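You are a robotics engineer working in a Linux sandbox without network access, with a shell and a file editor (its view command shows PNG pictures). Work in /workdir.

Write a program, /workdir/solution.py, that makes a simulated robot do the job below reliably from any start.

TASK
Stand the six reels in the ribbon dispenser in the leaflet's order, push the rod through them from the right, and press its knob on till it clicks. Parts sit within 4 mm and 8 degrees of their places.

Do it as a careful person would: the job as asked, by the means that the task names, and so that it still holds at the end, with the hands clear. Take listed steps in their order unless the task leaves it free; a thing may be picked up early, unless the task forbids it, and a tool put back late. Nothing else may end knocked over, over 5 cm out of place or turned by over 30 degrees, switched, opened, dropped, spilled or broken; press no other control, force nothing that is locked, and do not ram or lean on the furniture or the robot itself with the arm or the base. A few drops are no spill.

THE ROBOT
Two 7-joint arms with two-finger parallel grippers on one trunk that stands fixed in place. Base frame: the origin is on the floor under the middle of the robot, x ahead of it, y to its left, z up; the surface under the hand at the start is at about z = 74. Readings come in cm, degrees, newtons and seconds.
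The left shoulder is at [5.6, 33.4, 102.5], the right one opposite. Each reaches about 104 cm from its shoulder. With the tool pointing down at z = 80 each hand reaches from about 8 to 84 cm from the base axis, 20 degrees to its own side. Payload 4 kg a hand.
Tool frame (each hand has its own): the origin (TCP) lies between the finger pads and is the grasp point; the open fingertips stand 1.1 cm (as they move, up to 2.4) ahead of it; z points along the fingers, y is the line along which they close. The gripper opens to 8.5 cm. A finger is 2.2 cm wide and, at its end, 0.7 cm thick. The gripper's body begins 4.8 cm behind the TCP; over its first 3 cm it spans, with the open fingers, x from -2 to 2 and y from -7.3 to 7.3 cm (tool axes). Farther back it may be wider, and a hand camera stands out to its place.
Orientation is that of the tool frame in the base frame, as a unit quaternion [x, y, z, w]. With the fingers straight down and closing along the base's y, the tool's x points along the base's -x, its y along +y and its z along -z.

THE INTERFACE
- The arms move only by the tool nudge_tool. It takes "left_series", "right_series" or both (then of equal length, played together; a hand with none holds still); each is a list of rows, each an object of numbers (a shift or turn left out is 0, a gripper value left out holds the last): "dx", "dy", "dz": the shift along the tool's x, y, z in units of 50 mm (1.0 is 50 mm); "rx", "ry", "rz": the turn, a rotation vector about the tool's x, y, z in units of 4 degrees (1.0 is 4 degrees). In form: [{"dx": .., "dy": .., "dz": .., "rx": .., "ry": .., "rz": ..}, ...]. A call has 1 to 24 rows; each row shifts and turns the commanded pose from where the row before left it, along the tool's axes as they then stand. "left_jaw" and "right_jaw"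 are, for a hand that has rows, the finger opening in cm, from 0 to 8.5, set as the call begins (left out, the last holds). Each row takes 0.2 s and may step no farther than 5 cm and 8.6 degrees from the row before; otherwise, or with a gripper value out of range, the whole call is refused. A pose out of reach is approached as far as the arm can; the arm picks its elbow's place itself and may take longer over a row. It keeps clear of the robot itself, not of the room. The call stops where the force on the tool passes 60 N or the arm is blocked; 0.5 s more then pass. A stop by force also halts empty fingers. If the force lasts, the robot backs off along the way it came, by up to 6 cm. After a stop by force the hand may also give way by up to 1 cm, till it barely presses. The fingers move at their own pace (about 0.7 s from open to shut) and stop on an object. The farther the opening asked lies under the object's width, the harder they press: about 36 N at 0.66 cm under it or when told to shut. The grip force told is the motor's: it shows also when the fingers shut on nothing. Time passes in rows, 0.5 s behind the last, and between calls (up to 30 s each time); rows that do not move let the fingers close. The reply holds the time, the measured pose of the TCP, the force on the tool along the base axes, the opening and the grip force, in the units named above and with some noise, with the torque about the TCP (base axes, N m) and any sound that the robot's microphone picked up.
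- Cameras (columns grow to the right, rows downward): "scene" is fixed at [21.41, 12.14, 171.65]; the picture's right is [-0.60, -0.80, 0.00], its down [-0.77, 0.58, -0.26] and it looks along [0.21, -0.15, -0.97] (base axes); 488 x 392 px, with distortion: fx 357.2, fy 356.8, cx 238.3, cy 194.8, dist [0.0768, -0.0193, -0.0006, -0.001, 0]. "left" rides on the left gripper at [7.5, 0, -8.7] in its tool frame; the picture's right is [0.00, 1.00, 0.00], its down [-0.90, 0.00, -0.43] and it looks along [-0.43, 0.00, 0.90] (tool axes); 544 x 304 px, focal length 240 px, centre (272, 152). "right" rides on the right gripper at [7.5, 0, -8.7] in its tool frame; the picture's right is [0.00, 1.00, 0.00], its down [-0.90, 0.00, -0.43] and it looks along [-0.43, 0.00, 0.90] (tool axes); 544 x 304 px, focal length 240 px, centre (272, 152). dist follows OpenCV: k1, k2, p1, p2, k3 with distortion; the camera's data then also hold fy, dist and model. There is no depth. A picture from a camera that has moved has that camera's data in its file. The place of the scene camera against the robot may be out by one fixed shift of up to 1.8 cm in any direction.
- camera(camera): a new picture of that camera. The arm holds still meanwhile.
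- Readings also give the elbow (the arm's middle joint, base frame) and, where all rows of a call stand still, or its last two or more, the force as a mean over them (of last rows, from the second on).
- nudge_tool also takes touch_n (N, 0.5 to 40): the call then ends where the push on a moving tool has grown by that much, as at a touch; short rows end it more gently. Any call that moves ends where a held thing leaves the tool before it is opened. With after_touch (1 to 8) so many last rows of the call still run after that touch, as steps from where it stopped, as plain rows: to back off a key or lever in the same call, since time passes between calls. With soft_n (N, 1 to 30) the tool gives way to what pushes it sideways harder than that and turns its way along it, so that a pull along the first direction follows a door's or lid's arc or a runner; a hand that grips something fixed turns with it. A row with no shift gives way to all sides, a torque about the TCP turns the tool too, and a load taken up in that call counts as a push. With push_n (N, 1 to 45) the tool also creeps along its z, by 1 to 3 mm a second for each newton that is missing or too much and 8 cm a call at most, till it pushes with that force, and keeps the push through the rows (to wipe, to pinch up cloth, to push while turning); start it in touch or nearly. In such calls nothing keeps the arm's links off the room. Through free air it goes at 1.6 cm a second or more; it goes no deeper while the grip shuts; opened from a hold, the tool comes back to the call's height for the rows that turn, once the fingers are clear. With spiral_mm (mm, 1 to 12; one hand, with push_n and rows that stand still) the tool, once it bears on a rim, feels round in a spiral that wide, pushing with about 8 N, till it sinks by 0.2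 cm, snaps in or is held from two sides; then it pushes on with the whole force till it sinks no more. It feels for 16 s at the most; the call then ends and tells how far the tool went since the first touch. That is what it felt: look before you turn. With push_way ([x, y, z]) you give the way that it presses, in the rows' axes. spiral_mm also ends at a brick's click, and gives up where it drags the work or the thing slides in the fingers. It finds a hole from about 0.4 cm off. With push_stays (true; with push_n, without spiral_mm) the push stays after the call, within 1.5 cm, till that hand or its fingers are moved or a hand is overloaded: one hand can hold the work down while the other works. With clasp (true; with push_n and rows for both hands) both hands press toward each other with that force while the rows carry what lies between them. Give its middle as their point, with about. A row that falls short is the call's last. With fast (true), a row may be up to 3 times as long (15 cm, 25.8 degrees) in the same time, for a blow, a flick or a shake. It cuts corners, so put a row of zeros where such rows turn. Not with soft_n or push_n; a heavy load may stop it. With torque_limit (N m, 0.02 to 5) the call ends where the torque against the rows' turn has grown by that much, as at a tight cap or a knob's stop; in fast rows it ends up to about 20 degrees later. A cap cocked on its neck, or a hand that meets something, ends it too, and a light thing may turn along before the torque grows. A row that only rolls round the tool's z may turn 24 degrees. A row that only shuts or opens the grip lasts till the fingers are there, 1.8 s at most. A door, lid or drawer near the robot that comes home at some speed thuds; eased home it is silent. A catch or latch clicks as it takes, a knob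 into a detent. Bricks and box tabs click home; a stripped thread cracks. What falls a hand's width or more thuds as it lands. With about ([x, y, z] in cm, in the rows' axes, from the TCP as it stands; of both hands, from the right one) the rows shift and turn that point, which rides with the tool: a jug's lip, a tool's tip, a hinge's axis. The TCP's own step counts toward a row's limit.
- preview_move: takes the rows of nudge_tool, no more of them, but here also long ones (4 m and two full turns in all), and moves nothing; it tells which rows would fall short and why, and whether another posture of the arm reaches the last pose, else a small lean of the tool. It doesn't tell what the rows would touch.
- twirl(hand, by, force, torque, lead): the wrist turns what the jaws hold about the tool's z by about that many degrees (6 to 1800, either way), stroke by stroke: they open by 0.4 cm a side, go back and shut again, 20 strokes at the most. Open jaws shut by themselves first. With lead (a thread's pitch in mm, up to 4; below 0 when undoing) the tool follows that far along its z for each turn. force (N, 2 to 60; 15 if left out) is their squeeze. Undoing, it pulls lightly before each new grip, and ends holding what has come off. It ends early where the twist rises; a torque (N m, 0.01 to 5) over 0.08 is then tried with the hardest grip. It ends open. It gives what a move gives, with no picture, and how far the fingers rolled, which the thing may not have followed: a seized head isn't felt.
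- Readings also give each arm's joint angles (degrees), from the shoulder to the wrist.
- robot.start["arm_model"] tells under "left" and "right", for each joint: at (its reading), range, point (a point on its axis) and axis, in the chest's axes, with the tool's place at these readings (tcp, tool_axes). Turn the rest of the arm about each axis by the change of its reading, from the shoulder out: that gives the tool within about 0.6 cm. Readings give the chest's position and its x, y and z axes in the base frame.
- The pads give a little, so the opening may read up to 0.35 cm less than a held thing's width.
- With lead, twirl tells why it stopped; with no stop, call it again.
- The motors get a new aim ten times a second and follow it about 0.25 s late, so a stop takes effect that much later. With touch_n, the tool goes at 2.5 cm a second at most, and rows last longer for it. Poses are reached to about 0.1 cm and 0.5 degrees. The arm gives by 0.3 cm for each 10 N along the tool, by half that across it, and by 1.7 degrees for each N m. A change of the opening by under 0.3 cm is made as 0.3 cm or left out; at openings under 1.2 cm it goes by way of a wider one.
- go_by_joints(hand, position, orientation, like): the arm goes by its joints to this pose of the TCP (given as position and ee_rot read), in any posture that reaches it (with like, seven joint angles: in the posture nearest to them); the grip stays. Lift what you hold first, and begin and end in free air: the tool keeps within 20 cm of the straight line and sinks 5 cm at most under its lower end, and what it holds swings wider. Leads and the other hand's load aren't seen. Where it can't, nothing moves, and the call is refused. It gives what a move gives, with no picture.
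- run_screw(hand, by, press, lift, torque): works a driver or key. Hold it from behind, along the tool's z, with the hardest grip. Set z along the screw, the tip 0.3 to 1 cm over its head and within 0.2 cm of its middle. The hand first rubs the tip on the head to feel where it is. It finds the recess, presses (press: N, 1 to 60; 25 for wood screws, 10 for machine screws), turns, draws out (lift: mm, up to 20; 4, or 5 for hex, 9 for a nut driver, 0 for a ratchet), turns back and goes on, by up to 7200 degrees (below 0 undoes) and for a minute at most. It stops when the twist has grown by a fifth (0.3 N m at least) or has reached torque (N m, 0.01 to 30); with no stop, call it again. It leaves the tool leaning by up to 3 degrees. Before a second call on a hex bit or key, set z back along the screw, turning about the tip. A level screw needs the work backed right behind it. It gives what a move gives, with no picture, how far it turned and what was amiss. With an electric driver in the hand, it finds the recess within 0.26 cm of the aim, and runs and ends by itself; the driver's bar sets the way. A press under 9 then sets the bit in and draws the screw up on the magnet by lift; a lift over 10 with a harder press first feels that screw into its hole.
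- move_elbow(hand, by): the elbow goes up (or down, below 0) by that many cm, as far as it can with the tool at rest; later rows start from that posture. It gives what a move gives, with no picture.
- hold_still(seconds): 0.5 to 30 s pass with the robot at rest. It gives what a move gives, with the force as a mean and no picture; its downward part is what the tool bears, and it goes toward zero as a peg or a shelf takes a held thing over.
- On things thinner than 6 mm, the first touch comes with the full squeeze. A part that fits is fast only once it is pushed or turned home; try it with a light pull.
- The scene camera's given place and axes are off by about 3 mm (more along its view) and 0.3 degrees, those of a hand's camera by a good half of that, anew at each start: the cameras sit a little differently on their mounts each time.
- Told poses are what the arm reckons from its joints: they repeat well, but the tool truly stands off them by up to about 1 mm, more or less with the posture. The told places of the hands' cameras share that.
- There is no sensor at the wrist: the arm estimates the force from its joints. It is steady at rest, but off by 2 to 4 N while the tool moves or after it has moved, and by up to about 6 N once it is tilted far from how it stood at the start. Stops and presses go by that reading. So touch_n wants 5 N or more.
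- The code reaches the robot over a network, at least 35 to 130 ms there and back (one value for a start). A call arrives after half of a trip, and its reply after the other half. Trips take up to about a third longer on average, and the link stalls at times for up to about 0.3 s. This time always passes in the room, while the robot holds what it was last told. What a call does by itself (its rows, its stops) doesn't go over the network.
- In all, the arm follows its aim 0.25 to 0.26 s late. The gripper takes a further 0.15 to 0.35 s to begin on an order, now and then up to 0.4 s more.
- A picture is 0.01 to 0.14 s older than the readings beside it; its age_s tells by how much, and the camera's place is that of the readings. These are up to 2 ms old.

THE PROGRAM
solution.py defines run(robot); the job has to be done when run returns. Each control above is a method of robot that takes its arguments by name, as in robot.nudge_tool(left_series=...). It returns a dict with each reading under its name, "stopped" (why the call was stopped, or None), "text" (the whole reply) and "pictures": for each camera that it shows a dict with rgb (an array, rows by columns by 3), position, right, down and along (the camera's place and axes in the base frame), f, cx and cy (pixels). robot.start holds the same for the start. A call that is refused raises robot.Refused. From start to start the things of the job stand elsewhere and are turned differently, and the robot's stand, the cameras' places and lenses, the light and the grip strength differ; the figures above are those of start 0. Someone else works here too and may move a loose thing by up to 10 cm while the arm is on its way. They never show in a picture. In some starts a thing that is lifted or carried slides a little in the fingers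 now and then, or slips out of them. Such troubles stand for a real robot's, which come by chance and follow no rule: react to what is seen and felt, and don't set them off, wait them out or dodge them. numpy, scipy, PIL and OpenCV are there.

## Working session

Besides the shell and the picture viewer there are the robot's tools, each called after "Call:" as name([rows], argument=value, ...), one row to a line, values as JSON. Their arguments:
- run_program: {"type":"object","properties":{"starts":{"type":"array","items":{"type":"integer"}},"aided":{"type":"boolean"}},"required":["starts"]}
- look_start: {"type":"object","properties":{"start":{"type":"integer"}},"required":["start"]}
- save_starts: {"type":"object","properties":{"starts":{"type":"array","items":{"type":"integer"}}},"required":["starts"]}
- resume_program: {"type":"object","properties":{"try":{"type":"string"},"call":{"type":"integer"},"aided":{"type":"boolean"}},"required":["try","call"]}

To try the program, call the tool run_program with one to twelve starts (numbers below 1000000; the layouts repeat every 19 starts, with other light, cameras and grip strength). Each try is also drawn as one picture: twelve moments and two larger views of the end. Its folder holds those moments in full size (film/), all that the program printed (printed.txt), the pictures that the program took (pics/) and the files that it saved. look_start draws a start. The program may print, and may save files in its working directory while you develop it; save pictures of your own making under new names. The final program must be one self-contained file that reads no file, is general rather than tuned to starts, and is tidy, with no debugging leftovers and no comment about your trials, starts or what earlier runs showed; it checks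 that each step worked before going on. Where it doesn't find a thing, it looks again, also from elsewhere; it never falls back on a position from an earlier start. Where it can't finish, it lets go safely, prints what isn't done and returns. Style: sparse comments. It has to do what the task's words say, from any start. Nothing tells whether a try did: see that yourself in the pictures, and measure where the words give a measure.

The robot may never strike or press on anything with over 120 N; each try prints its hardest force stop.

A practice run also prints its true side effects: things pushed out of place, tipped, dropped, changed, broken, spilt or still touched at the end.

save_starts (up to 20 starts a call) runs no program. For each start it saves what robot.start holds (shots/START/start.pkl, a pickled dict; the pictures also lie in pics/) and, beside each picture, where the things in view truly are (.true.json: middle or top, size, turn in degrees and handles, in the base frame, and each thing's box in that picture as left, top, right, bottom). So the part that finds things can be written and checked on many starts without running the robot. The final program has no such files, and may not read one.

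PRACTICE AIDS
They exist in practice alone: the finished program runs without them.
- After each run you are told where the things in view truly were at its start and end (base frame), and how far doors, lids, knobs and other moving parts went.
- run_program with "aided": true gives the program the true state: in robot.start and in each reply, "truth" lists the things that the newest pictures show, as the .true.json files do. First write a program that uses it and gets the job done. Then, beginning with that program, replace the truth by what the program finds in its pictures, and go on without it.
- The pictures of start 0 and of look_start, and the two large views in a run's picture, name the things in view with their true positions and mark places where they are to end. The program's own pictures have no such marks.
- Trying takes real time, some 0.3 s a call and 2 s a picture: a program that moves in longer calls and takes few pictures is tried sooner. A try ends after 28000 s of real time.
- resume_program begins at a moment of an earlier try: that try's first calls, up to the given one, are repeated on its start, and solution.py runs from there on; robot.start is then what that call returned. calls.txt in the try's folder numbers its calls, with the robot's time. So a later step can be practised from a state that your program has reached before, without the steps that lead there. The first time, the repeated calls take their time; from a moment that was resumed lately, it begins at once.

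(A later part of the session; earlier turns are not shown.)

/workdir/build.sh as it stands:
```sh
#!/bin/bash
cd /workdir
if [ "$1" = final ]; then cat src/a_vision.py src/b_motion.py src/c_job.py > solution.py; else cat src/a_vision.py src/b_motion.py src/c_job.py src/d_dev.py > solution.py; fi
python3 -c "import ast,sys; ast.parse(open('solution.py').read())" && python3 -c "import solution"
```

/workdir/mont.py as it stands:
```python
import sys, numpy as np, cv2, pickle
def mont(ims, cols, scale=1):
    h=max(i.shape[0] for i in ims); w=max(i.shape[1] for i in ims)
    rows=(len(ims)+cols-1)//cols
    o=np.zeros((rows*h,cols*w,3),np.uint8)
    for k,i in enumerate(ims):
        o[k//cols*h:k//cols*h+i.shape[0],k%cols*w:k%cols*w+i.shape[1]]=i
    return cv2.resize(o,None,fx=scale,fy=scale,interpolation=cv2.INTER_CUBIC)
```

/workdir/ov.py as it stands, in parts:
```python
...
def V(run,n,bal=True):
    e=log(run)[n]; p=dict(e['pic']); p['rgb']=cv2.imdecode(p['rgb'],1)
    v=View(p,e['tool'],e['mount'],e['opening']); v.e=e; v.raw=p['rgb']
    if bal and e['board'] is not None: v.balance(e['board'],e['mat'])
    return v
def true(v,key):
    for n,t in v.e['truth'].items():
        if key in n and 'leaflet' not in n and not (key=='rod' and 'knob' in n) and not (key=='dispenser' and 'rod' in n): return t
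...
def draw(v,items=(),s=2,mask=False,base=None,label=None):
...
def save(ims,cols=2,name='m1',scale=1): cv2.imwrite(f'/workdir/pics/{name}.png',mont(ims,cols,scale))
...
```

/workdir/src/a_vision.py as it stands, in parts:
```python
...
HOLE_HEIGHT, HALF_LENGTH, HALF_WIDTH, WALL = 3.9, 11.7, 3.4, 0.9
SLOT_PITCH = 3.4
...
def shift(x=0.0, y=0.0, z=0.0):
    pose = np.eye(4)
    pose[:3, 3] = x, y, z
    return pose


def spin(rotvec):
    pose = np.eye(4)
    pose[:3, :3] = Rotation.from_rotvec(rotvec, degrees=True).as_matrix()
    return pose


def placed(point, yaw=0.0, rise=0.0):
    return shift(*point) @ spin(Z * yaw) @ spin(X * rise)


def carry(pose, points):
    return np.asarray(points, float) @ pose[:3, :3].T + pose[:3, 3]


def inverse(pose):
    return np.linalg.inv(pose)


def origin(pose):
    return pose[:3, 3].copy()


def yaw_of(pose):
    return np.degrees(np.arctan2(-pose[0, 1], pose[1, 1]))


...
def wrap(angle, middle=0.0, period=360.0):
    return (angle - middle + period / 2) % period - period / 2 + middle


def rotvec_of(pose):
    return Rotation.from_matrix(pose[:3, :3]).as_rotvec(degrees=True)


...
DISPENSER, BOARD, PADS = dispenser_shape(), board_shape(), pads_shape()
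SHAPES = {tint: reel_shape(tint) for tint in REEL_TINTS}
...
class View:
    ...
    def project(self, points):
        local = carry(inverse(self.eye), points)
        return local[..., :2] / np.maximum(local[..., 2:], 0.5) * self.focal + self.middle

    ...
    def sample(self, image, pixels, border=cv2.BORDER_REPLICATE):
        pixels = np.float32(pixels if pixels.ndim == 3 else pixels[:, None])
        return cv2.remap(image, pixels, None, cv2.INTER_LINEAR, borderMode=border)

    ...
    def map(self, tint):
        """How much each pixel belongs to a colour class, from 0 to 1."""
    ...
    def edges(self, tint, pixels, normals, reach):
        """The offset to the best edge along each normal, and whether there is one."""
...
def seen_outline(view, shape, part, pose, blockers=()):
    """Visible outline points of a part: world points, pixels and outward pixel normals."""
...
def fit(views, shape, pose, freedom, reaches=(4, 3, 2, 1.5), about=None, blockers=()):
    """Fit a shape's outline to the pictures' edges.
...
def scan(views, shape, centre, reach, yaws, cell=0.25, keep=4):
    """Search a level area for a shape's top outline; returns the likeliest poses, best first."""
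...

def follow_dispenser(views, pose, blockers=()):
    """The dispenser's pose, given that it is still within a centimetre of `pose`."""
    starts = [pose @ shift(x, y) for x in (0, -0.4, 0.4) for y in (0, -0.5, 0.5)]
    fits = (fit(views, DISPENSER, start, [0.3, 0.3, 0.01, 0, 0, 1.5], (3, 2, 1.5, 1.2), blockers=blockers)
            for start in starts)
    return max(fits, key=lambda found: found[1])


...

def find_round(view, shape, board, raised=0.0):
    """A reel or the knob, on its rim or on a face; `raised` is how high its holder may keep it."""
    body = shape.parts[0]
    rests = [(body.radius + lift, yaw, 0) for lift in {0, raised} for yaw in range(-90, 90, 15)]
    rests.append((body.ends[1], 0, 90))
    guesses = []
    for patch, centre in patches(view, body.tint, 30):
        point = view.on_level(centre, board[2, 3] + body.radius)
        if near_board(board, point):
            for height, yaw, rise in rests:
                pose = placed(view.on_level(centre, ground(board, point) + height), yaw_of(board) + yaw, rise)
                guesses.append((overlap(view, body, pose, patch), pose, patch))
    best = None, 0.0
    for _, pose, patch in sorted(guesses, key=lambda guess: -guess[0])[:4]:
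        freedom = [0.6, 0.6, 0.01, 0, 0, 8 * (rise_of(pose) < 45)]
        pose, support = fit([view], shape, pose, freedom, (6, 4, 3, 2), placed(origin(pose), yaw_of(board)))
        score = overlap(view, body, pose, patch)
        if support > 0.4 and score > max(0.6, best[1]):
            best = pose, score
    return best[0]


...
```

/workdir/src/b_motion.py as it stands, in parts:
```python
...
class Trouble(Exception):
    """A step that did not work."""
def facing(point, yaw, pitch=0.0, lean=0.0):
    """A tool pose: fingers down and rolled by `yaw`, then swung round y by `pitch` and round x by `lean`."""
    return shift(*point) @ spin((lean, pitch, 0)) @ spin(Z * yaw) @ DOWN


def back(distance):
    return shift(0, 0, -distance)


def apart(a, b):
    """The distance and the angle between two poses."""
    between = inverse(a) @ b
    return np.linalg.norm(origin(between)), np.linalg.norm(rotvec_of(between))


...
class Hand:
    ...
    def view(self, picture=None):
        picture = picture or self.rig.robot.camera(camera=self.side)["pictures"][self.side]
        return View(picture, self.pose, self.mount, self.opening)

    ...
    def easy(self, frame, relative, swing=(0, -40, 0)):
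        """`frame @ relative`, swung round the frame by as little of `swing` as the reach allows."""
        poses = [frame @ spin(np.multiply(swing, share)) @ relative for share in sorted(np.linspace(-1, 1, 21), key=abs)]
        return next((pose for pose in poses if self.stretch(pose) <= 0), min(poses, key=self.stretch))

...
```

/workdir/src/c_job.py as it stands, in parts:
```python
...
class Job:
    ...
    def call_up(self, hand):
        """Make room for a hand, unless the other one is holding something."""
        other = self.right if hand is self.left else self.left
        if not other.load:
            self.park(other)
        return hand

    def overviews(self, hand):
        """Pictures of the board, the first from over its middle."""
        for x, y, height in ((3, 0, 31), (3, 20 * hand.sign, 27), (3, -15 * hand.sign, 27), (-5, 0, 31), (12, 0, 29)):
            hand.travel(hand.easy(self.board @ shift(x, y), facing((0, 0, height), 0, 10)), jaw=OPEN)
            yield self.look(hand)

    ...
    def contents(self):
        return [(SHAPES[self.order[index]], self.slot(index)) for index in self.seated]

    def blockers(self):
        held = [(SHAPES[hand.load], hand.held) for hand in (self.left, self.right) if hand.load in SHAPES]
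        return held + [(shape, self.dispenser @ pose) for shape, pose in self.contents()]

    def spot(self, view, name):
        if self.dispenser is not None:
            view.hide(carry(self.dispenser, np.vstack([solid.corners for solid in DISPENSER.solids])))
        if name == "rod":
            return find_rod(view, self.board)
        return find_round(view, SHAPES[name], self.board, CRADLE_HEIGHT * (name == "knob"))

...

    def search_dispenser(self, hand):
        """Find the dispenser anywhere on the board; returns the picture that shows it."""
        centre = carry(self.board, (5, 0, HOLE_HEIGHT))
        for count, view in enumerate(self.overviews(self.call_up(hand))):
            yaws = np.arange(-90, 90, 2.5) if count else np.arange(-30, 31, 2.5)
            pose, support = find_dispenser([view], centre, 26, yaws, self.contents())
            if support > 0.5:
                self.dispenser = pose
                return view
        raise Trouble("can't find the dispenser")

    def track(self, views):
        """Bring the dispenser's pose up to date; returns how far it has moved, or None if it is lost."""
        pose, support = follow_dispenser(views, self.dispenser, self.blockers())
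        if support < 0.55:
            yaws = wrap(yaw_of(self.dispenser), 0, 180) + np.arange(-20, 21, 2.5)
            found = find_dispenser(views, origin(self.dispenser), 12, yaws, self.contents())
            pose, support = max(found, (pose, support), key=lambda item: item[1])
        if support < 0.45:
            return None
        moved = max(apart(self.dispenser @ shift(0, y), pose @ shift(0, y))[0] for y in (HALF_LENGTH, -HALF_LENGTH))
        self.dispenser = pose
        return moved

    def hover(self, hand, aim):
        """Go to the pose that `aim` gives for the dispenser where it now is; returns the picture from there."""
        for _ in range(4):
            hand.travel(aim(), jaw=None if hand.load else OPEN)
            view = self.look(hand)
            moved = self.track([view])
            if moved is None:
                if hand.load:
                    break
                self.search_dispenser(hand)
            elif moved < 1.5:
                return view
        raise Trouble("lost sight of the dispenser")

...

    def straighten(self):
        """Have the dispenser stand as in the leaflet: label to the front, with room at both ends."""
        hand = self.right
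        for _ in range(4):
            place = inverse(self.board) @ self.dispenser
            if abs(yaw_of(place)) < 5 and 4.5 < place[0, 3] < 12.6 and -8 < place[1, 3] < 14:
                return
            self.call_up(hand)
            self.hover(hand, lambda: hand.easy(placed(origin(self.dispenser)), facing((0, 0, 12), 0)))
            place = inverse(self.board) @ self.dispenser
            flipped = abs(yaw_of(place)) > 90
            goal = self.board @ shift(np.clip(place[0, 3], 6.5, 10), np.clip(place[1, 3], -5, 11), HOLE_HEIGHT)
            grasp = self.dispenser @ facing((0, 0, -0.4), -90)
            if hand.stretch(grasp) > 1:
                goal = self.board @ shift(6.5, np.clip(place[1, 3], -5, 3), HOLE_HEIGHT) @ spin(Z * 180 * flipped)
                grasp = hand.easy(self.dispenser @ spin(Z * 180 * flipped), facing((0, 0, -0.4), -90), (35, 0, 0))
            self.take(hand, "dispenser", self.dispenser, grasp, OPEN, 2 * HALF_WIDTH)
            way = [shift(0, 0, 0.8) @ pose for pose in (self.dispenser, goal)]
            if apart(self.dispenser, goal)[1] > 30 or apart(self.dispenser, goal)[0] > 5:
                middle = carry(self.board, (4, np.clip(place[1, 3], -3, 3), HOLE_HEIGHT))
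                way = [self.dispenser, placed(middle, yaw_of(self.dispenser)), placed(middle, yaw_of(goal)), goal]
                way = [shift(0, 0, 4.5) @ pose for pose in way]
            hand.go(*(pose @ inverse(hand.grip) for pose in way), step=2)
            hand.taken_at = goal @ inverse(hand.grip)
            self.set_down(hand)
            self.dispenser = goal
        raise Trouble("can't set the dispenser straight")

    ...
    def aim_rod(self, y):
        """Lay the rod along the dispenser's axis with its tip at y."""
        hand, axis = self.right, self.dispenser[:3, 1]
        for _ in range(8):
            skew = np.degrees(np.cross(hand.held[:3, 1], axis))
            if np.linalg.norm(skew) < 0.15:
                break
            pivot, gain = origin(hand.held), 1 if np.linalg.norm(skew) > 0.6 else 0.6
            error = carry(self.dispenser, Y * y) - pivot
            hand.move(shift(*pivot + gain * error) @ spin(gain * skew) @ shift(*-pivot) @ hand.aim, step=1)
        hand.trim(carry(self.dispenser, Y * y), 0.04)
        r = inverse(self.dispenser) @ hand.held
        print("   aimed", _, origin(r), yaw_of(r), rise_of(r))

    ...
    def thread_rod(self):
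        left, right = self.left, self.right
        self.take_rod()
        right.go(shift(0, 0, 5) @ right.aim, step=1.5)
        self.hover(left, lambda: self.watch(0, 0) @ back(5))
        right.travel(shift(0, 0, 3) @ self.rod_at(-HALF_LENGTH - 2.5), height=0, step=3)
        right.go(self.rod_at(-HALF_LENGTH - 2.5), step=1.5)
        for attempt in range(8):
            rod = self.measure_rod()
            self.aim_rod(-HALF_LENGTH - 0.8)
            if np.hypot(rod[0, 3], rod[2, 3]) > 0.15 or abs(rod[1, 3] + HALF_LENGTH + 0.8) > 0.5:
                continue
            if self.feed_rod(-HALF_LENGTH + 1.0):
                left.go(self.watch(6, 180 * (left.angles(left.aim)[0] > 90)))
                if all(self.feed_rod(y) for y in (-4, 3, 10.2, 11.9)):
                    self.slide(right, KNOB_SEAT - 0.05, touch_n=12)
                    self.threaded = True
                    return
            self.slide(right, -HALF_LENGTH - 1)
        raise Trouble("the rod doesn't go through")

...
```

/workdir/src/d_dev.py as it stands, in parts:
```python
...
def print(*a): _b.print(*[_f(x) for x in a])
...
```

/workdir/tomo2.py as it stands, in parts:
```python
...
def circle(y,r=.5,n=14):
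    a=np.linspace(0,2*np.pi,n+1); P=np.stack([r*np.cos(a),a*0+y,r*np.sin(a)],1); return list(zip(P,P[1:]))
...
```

View /workdir/pics/m1.png

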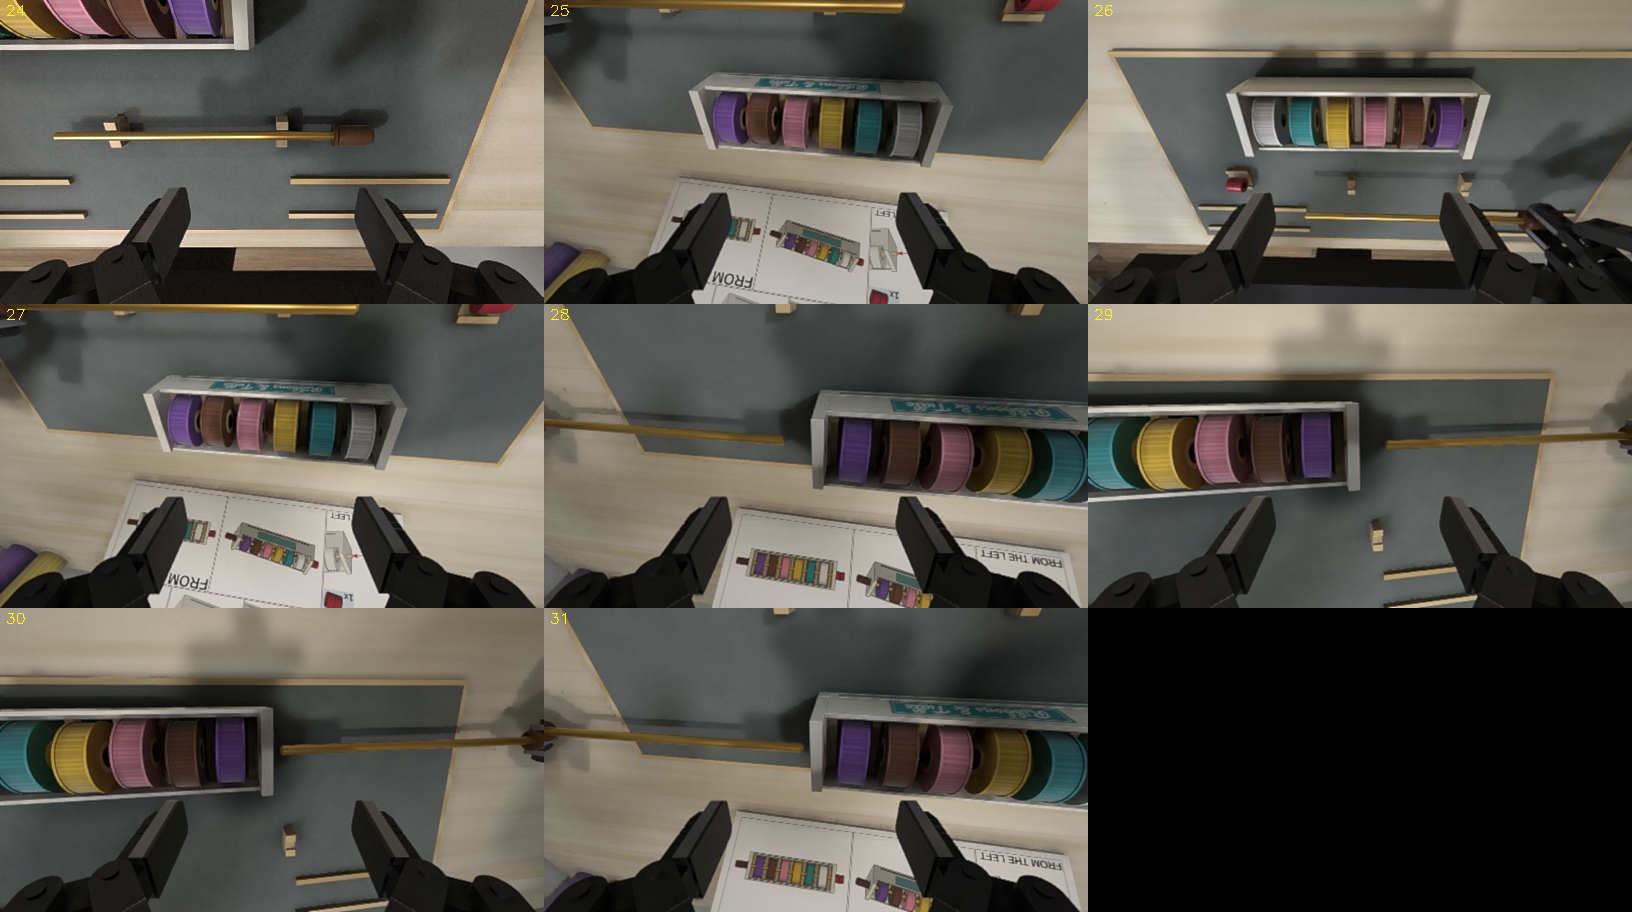

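```bash
cd /workdir && cat > t6.py <<'E'
from ov import *
import sys
run=int(sys.argv[1]); ims=[]
for n in map(int,sys.argv[2:]):
    v=V(run,n); t=true(v,'ribbon'); D=placed((t['centre'][0],t['centre'][1],78.46),t['yaw']+90); order=v.e['order']
    bl=[(SHAPES[order[i]],D@shift(0,(2.5-i)*SLOT_PITCH)) for i in v.e['seated']]
    p,s=fit([v],DISPENSER,D,[.3,.3,.01,0,0,1.5],(3,2,1.5,1.2),blockers=bl)
    p2,s2=fit([v],DISPENSER,p,[.2,.2,.3,.5,.5,.5],(2,1.5,1.2),blockers=bl)
    print(n,origin(inverse(D)@p),round(s,2),origin(inverse(D)@p2),rotvec_of(inverse(D)@p2),round(s2,2))
    S=4; im=draw(v,s=S); allp=[]
    for part in DISPENSER.parts:
        P,px,nr=seen_outline(v,DISPENSER,part,p,bl); off,f=v.edges(None,px,nr,1.5); allp.append(px)
        for q,o,k,m in zip(px,off,f,nr):
            c=(0,255,0) if k and abs(o)<.6 else (0,200,255) if k else (0,0,255)
            cv2.circle(im,tuple(((q+.5)*S*16).astype(int)),28,c,-1,cv2.LINE_AA,4)
    c=(np.vstack(allp).mean(0)*S).astype(int); c=np.clip(c,(560,250),(544*S-560,304*S-250))
    ims.append(im[c[1]-250:c[1]+250,c[0]-560:c[0]+560])
save(ims,2)
E
python3 t6.py 12 4 22 25 26 30 31
```

```text
4 [ 0.01 -0.04 -0.  ] 0.6 [ 0.01 -0.04 -0.01] [ 0.05 -0.3   0.08] 0.61
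22 [ 0.01 -0.02 -0.  ] 0.73 [ 0.02 -0.02 -0.02] [ 0.08 -0.11  0.15] 0.71
25 [-0.07 -0.04 -0.01] 0.55 [-0.04 -0.01 -0.12] [-0.13 -0.05 -0.27] 0.65
26 [ 0.02  0.11 -0.01] 0.56 [-0.01  0.09 -0.13] [ 0.07 -0.   -0.03] 0.89
30 [ 0.05  0.08 -0.  ] 0.7 [ 0.03  0.07 -0.09] [ 0.03 -0.27 -0.05] 0.81
31 [-0.07  0.01 -0.  ] 0.57 [-0.06  0.01 -0.01] [ 0.09  0.38 -0.09] 0.62
```

View /workdir/pics/m1.png

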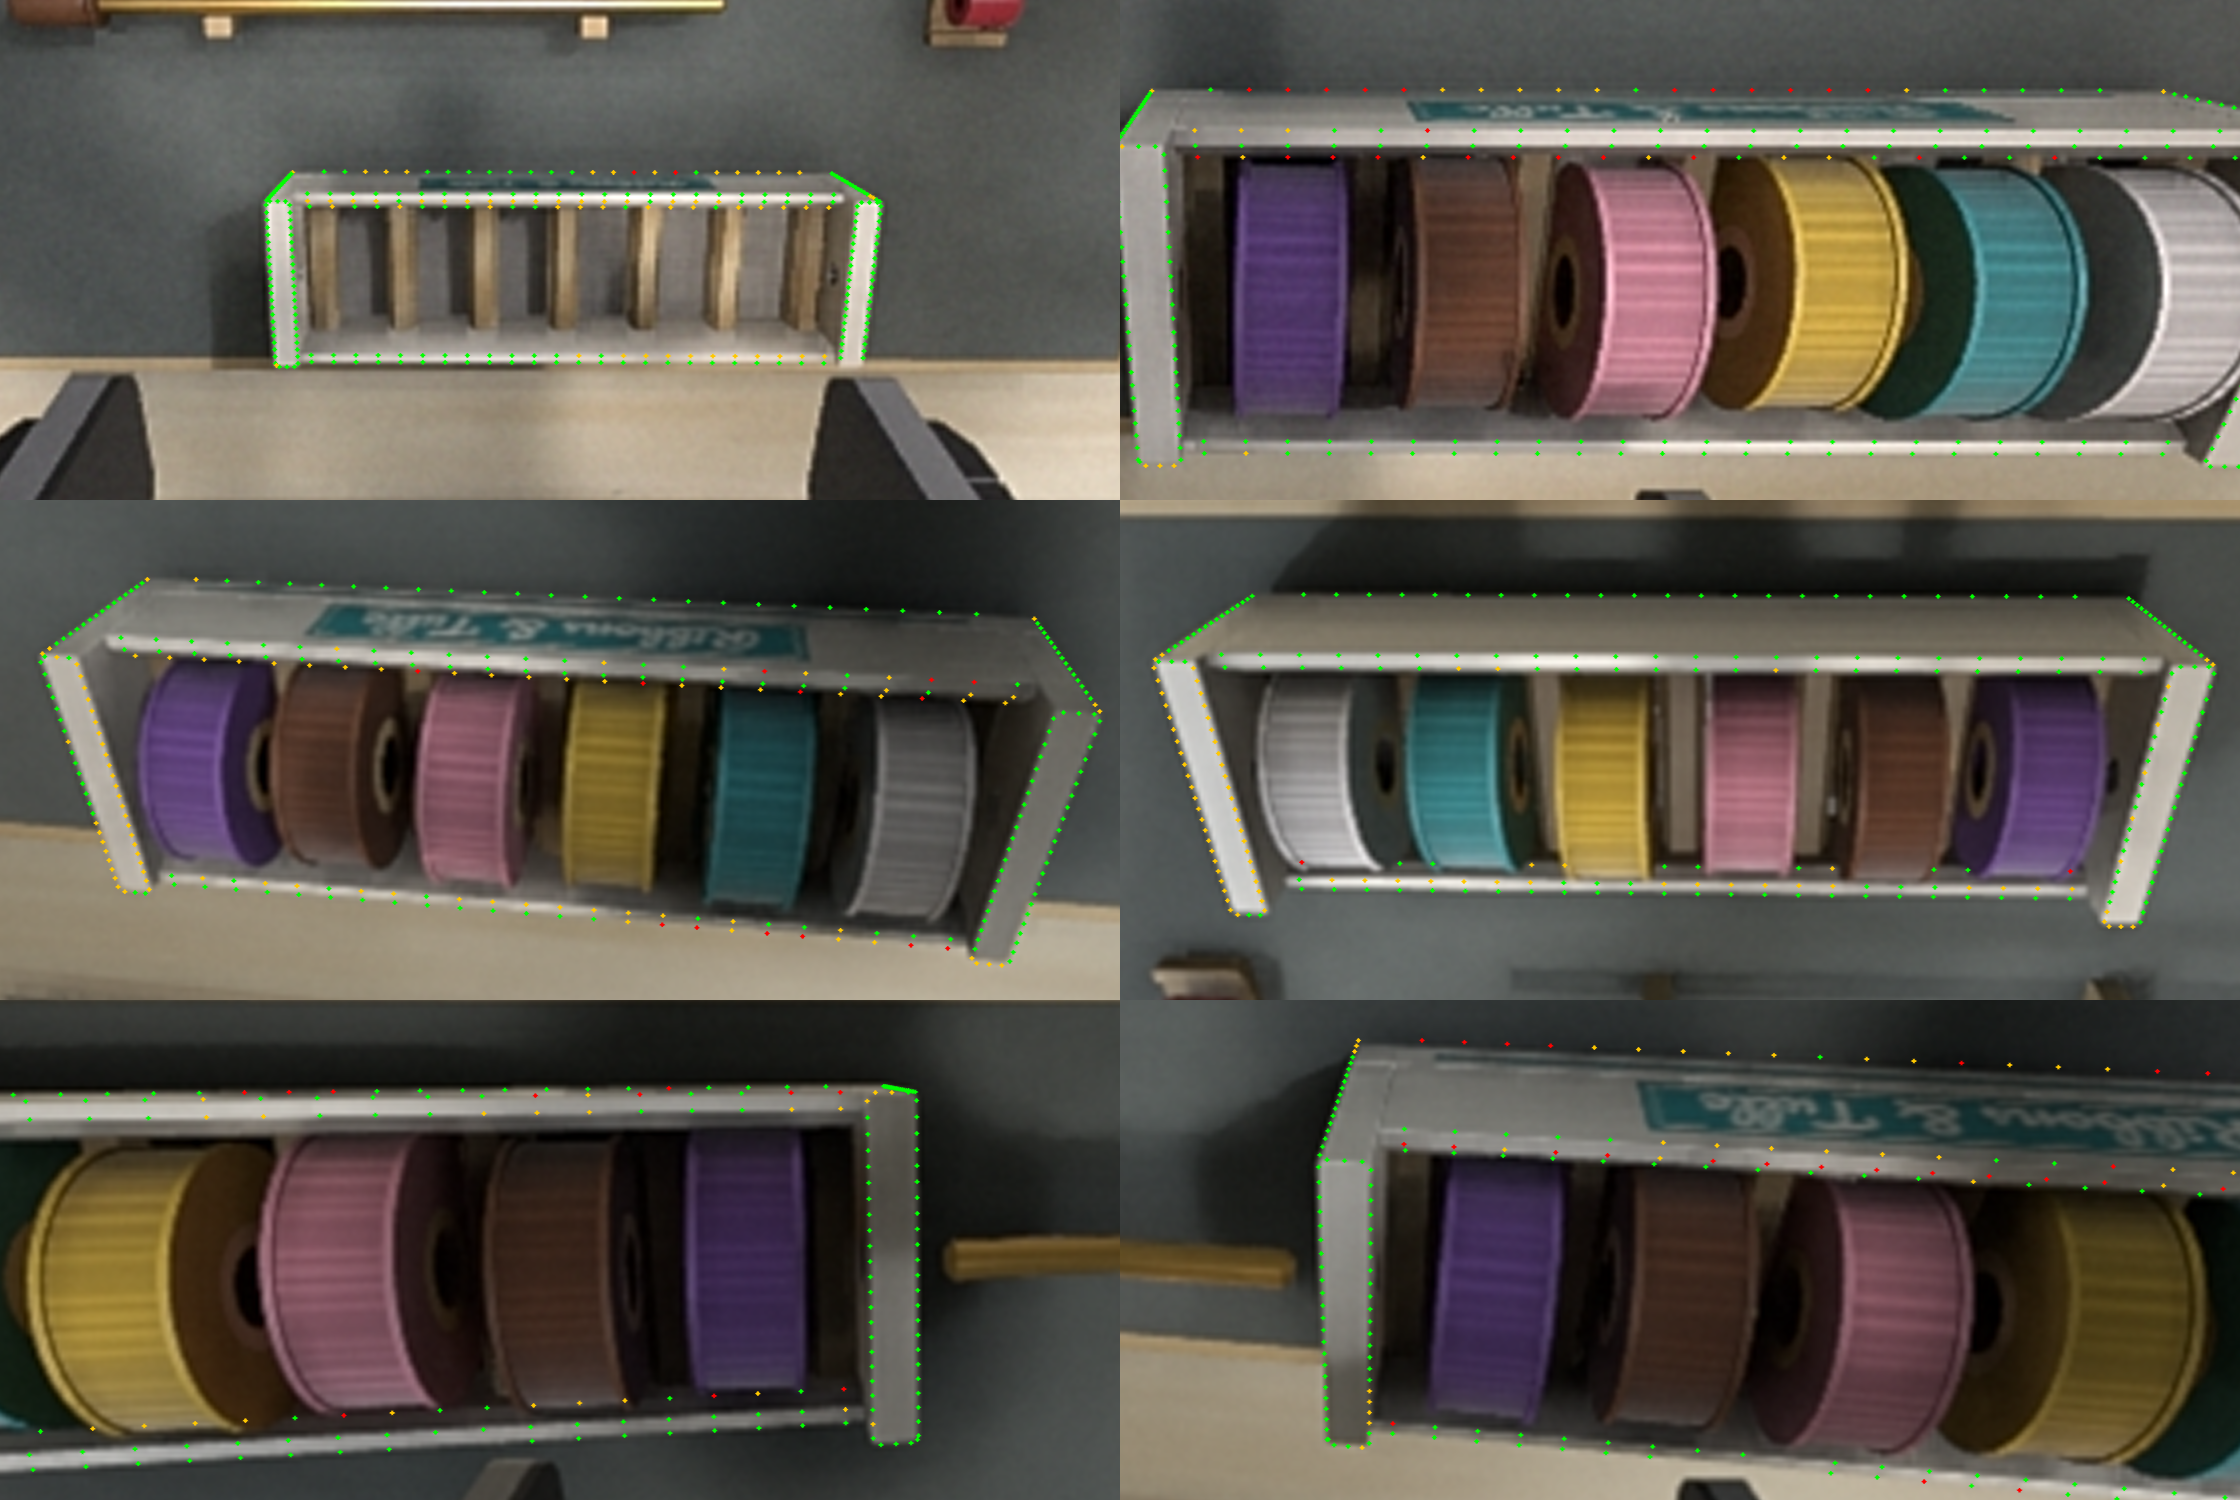

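```bash
cd /workdir && cat > t7.py <<'E'
from ov import *
v=V(12,25); D=placed((55.33,-5.55,78.46),-0.2)
ys=np.arange(-12,12,.04); zs=np.arange(2,-4.5,-.04)
P=np.stack(np.meshgrid(ys,zs),-1); P=np.dstack([np.full(P.shape[:2],-3.4),P])
px=v.project(carry(D,P)); a=v.sample(v.rgb,px)[:,:,::-1]*2; m=v.sample(v.map('teal'),px)
r,c=np.where(m[zs<0]>.5); print(np.percentile(ys[c],[1,99]),np.percentile(zs[zs<0][r],[1,99]))
lab=m[(zs<-.9)&(zs>-2.2)][:,abs(ys)<4]; print(lab.mean())
save([np.uint8(a.clip(0,255)),np.uint8(np.dstack([m]*3)*255)],1,scale=2)
E
python3 t7.py
```

```text
[-5.8   5.84] [-2.32 -0.56]
0.3335668
```

View /workdir/pics/m1.png

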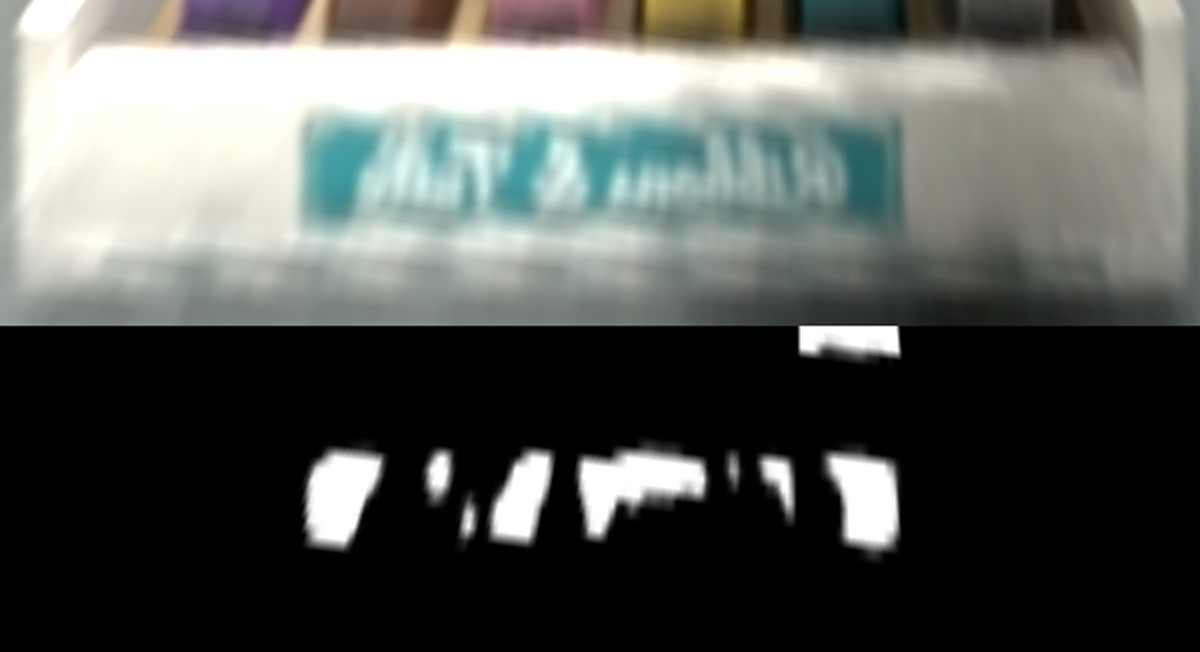

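```bash
cd /workdir && python3 - <<'E'
s=open('src/a_vision.py').read()
a=s.index('def follow_dispenser'); b=s.index('def find_round')
s=s[:a]+'''def best_dispenser(views, starts, contents, held=()):
    """`contents` are the shapes that stand in it, with their poses in its frame."""
    fits = (fit(views, DISPENSER, start, [0.3, 0.3, 0.1, 0, 0, 1.5], (3, 2, 1.5, 1.5),
                blockers=[*held, *((shape, start @ pose) for shape, pose in contents)]) for start in starts)
    pose, support = max(fits, key=lambda found: found[1])
    pose[2, 3] = starts[0][2, 3]
    return pose, support


def follow_dispenser(views, pose, contents, held):
    """The dispenser's pose, given that it is still within a centimetre of `pose`."""
    return best_dispenser(views, [pose @ shift(x, y) for x in (0, -0.4, 0.4) for y in (0, -0.5, 0.5)], contents, held)


def find_dispenser(views, centre, reach, yaws, contents, flips=(0,)):
    starts = [pose @ shift(x) @ spin(Z * flip) for pose in scan(views, DISPENSER, centre, reach, yaws, keep=3)
              for x in (-0.8, -0.4, 0, 0.4, 0.8) for flip in flips]
    return best_dispenser(views, starts, contents)


def labelled(view, pose):
    """Whether the dispenser's wall toward -x bears the label, which is less red than the wall beside it."""
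    def redness(span):
        points = [(-HALF_WIDTH, s * y, z) for y in np.linspace(*span, 12) for s in (1, -1) for z in (-1, -1.4, -1.8)]
        return view.sample(view.chroma, view.project(carry(pose, points)))[..., 0].mean()

    return redness((7, 10)) - redness((0, 5.5)) > 0.12


'''+s[b:]
open('src/a_vision.py','w').write(s)
E
cat > t8.py <<'E'
from ov import *
for run in (12,):
  for n in range(4,32):
    v=V(run,n); t=true(v,'ribbon'); D=placed((t['centre'][0],t['centre'][1],78.46),t['yaw']+90); order=V(run,7).e['order']
    con=[(SHAPES[order[i]],shift(0,(2.5-i)*SLOT_PITCH)) for i in v.e['seated']]
    held=[(SHAPES[l],p) for l,p in v.e['held'].values()]
    if abs(v.tool[0,3]-55)>9: continue
    p,s=follow_dispenser([v],D,con,held)
    w=[round(follow_dispenser([v],D@m,con,held)[1],2) for m in (spin(Z*180),shift(0,3.4),shift(0,-1.7),shift(1.5),shift(-1.5),shift(-3.4),shift(6.4),shift(-6.4),spin(Z*8))]
    print(n,origin(inverse(D)@p),round(s,2),np.array(w),labelled(v,p))
E
python3 t8.py
```

```text
4 [ 0.01 -0.04  0.  ] 0.78 [0.52 0.37 0.56 0.4  0.5  0.18 0.31 0.25 0.31] True
6 [0.03 0.01 0.  ] 0.83 [0.45 0.36 0.52 0.37 0.39 0.16 0.24 0.19 0.33] True
7 [0.03 0.01 0.  ] 0.83 [0.5  0.33 0.43 0.28 0.31 0.16 0.16 0.24 0.32] True
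9 [ 0.02 -0.01  0.  ] 0.74 [0.49 0.28 0.41 0.29 0.38 0.17 0.27 0.17 0.21] True
10 [0.04 0.01 0.  ] 0.65 [0.45 0.24 0.33 0.34 0.39 0.14 0.27 0.15 0.22] True
12 [0.03 0.01 0.  ] 0.86 [0.51 0.23 0.34 0.31 0.42 0.18 0.2  0.21 0.26] True
13 [0.   0.02 0.  ] 0.71 [0.55 0.23 0.32 0.25 0.42 0.14 0.28 0.2  0.2 ] True
15 [ 0.02 -0.01  0.  ] 0.73 [0.48 0.24 0.35 0.41 0.32 0.16 0.27 0.19 0.26] True
16 [ 0.01 -0.01  0.  ] 0.84 [0.46 0.24 0.34 0.41 0.39 0.16 0.32 0.22 0.26] True
18 [ 0.05 -0.03  0.  ] 0.69 [0.59 0.37 0.39 0.38 0.35 0.14 0.26 0.16 0.22] True
19 [ 0.02 -0.    0.  ] 0.73 [0.5  0.3  0.33 0.32 0.39 0.18 0.24 0.16 0.21] True
21 [ 0.02 -0.04  0.  ] 0.71 [0.56 0.51 0.44 0.34 0.43 0.18 0.22 0.21 0.32] True
22 [ 0.01 -0.02  0.  ] 0.74 [0.66 0.43 0.41 0.38 0.41 0.19 0.17 0.24 0.24] True
25 [-0.05 -0.02  0.  ] 0.71 [0.66 0.18 0.46 0.35 0.5  0.17 0.22 0.15 0.28] True
26 [-0.01  0.09  0.  ] 0.96 [0.61 0.24 0.22 0.47 0.37 0.42 0.17 0.43 0.24] False
27 [-0.05 -0.03  0.  ] 0.76 [0.66 0.21 0.46 0.37 0.46 0.13 0.22 0.17 0.26] True
28 [ 0.08 -0.01  0.  ] 0.59 [0.53 0.22 0.27 0.32 0.44 0.19 0.22 0.22 0.33] True
29 [0.01 0.08 0.  ] 0.8 [0.69 0.35 0.41 0.42 0.29 0.32 0.23 0.15 0.28] False
30 [0.04 0.07 0.  ] 0.81 [0.72 0.42 0.32 0.37 0.23 0.32 0.19 0.15 0.3 ] False
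31 [ 0.07 -0.01  0.  ] 0.58 [0.52 0.21 0.22 0.28 0.55 0.18 0.16 0.22 0.31] True
```

```bash
cd /workdir && python3 - <<'E'
s=open('src/c_job.py').read()
a=s.index('    def blockers(self):'); b=s.index('    def spot(')
s=s[:a]+'''    def loads(self):
        return [(SHAPES[hand.load], hand.held) for hand in (self.left, self.right) if hand.load in SHAPES]

    def blockers(self):
        return self.loads() + [(shape, self.dispenser @ pose) for shape, pose in self.contents()]

'''+s[b:]
a=s.index('    def search_dispenser('); b=s.index('    def hover(')
s=s[:a]+'''    def search_dispenser(self, hand):
        """Find the dispenser anywhere on the board; returns the picture that shows it."""
        centre = carry(self.board, (5, 0, HOLE_HEIGHT))
        for count, view in enumerate(self.overviews(self.call_up(hand))):
            yaws = np.arange(-90, 90, 2.5) if count else np.arange(-30, 31, 2.5)
            pose, support = find_dispenser([view], centre, 26, yaws, self.contents(), (0,) if self.seated else (0, 180))
            if support > 0.58:
                self.dispenser = pose
                return view
        raise Trouble("can't find the dispenser")

    def track(self, views):
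        """Bring the dispenser's pose up to date; returns how far it has moved, or None if it is lost."""
        pose, support = follow_dispenser(views, self.dispenser, self.contents(), self.loads())
        if support < 0.62:
            yaws = yaw_of(self.dispenser) + np.arange(-30, 31, 2.5)
            found = find_dispenser(views, origin(self.dispenser), 12, yaws, self.contents())
            if found[1] > support + 0.08:
                pose, support = found
        if support < 0.5:
            return None
        moved = max(apart(self.dispenser @ shift(0, y), pose @ shift(0, y))[0] for y in (HALF_LENGTH, -HALF_LENGTH))
        self.dispenser = pose
        return moved

'''+s[b:]
a=s.index('    def straighten('); b=s.index('            flipped = abs')
s=s[:a]+'''    def is_straight(self):
        place = inverse(self.board) @ self.dispenser
        return abs(yaw_of(place)) < 5 and 4.5 < place[0, 3] < 12.6 and -8 < place[1, 3] < 14

    def straighten(self):
        """Have the dispenser stand as in the leaflet: label to the front, with room at both ends."""
        hand = self.call_up(self.right)

        def front():
            return placed(origin(self.dispenser), wrap(yaw_of(self.dispenser), 0, 180))

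        for _ in range(5):
            view = self.hover(hand, lambda: hand.easy(front(), facing((0, 0, 0), 0, -15) @ back(12)))
            self.dispenser = front() @ spin(Z * 180 * (not labelled(view, front())))
            if self.is_straight():
                return
            place = inverse(self.board) @ self.dispenser
'''+s[b:]
s=s.replace('''            skew = np.degrees(np.cross(hand.held[:3, 1], axis))
''','''            skew = np.degrees(np.cross(hand.held[:3, 1], axis))
            if hand.held[:3, 1] @ axis < 0.96:
                raise Trouble("the rod lies askew in the hand")
''')
s=s.replace('''        for attempt in range(8):
            rod''','''        for _ in range(8):
            rod''')
open('src/c_job.py','w').write(s)
E
./build.sh; grep -n "thread_rod\|take_rod" runs/012*/printed.txt; sed -n 80,88p runs/012*/calls.txt | cut -c1-150
```

```text
58:[85] thread_rod
59:[85] take_rod
80 131.3 s nudge_tool
81 134.1 s nudge_tool
82 135.3 s nudge_tool
83 136.9 s nudge_tool
84 138.5 s nudge_tool
85 138.6 s camera
86 140.7 s nudge_tool
87 140.8 s camera
88 146.3 s nudge_tool
```

Call:
run_program(starts=[0], aided=true)

```text
start 0: the program ran to its end; ended at 303 s after 181 calls; force stops 0; side effects: none; picture: runs/013_start0/film.png
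truly, at the start (base frame, cm): ribbon dispenser middle [55.4, -5.5, 77.3], turned -90.0 degrees; white tulle reel middle [37.1, -28.8, 77.3], turned 0.0 degrees; teal tulle reel middle [37.1, 16.0, 77.3], turned 0.0 degrees; yellow satin reel middle [37.1, -34.0, 77.3], turned 0.0 degrees; pink lace reel middle [37.1, 5.6, 77.3], turned 0.0 degrees; brown velvet reel middle [37.1, -23.6, 77.3], turned 0.0 degrees; purple satin reel middle [37.1, 10.8, 77.3], turned 0.0 degrees; dispenser rod middle [44.9, -13.4, 76.6], turned -180.0 degrees; rod knob middle [44.8, 11.0, 76.2], turned 160.0 degrees; reel project board middle [46.4, -9.0, 75.3], turned -90.0 degrees; dispenser leaflet middle [80.2, -8.1, 87.3], turned -92.0 degrees
truly, at the end (base frame, cm): ribbon dispenser middle [55.4, -5.5, 77.3], turned -90.0 degrees; white tulle reel middle [55.5, 3.0, 78.5], turned 0.0 degrees; teal tulle reel middle [55.5, -0.4, 78.5], turned 0.0 degrees; yellow satin reel middle [55.5, -3.8, 78.5], turned 0.0 degrees; pink lace reel middle [55.6, -7.2, 78.5], turned 0.0 degrees; brown velvet reel middle [55.3, -10.6, 78.5], turned -179.0 degrees; purple satin reel middle [55.6, -14.0, 78.4], turned 0.0 degrees; dispenser rod middle [55.4, -6.7, 78.4], turned 180.0 degrees; rod knob middle [55.4, 7.3, 78.4], turned 180.0 degrees
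78.44] yaw 0.1 rise -0.0, 0.78) TRUE [55.4, -5.5, 77.3] -90.0 0
   stands [ 0.14 -0.    0.  ] (0.14, 1.55) 0.51 1.00
[87] thread_rod
[87] take_rod
   spot v24 rod [45.21  0.36 75.59] yaw 0.1 rise -0.0 TRUE [44.9, -13.4, 76.6] -180.0 90
   rod [44.82  0.63 76.64] 0.10 0.02 0.83
[92] take right rod
   follow_dispenser (v26) ([55.36 -5.53 78.44] yaw -0.2 rise -0.0, 0.77) TRUE [55.4, -5.5, 77.3] -90.0 0
   follow_dispenser (v27, v28) ([55.38 -5.5  78.44] yaw 0.0 rise -0.0, 0.67) TRUE [55.4, -5.5, 77.3] -90.0 0
   rod to dispenser [ -0.05 -14.22  -0.17] -0.62 0.08 0.94 change [ 0.16  0.02 -0.09]
   aimed 7 [ -0.03 -12.54   0.01] 0.33 0.24
   follow_dispenser (v29, v30) ([55.39 -5.49 78.44] yaw 0.1 rise 0.0, 0.67) TRUE [55.4, -5.5, 77.3] -90.0 0
   rod to dispenser [ -0.09 -12.49  -0.14] 0.44 -0.07 0.93 change [-0.07  0.07 -0.16]
   aimed 3 [ -0.   -12.5    0.02] -0.08 0.11
   follow_dispenser (v31, v32) ([55.4  -5.49 78.44] yaw 0.0 rise 0.0, 0.71) TRUE [55.4, -5.5, 77.3] -90.0 0
   rod to dispenser [ -0.02 -12.52   0.05] 0.02 0.12 0.90 change [-0.   -0.02  0.03]
   aimed 0 [ -0.02 -12.55   0.04] 0.02 0.12
   follow_dispenser (v33) ([55.41 -5.45 78.44] yaw 0.0 rise 0.0, 0.79) TRUE [55.4, -5.5, 77.3] -90.0 0
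   fed -10.70 True 0.04 [ -0.   -10.7    0.04] -0.02 0.12
   follow_dispenser (v34) ([55.35 -5.45 78.44] yaw -0.1 rise 0.0, 0.79) TRUE [55.4, -5.5, 77.3] -90.0 0
   fed -4 True 0.09 [ 0.02 -4.08  0.05] 0.11 0.12
   follow_dispenser (v35) ([55.35 -5.44 78.44] yaw -0.1 rise 0.0, 0.80) TRUE [55.4, -5.5, 77.3] -90.0 0
   fed 3 True 0.00 [-0.01  3.07  0.1 ] 0.12 0.12
   follow_dispenser (v36) ([55.34 -5.44 78.44] yaw -0.2 rise 0.0, 0.80) TRUE [55.4, -5.5, 77.4] -90.0 0
   fed 10.20 True 0.02 [-0.07 10.21  0.1 ] 0.10 -0.05
   follow_dispenser (v37) ([55.37 -5.42 78.44] yaw -0.1 rise 0.0, 0.82) TRUE [55.4, -5.5, 77.4] -90.0 0
   fed 11.90 True 0.04 [-0.01 11.89  0.12] 0.02 -0.05
[147] press_knob
[147] take_knob
   spot v38 knob [44.67 11.13 75.64] yaw -46.7 rise 90.0 TRUE [44.8, 11.0, 76.2] 160.0 93
   knob [44.66 11.09 76.13] 0.08 -3.40 0.88
[153] take left knob
   knob in hand [ 0. -0.  0.] 0.00
   knob in hand [ 0. -0.  0.] 0.00
   dispenser from the end [-0.05  0.06 -0.08] 0.00
   knob on 0 0 True [-0.06 13.16 -0.07] (-1.20, 2.10, 0.10)
   press (-0.70, 4.90, -0.80) ()
   press (-0.40, 8.30, -0.40) ()
   press (0.00, 10.60, -0.50) ()
   press (-1.30, 13.10, 0.90) ()
      !172 ['heard: snap']
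   press (0.10, 14.20, 0.50) (heard: snap)
cpu 9 views 43 END snapped
```

View /workdir/runs/013_start0/film.png

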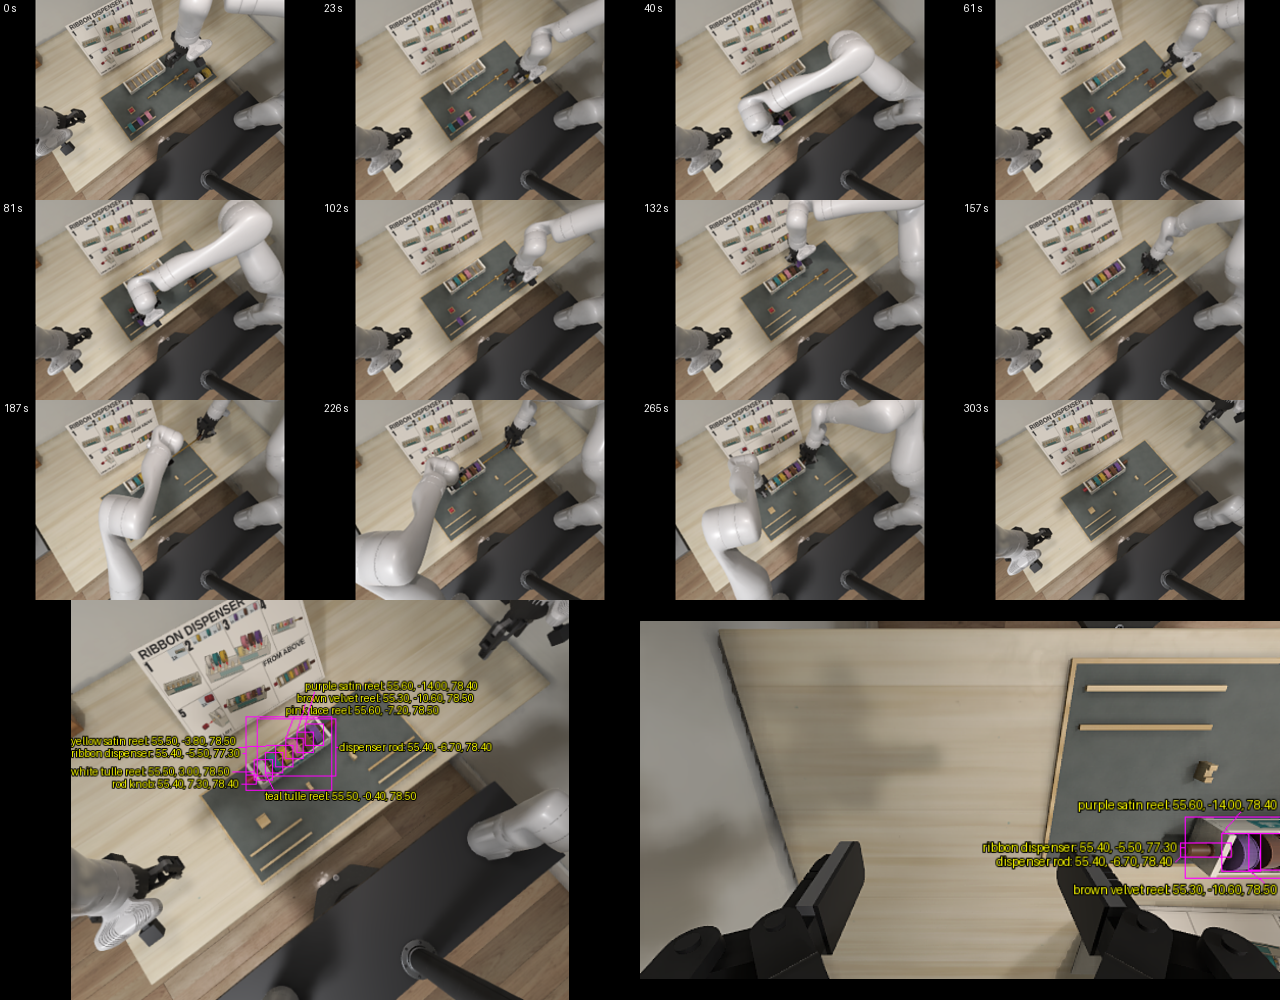

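```bash
cd /workdir; python3 ov.py 13 35 36 37 38 39 40 41 42
```

```text
(no output)
```

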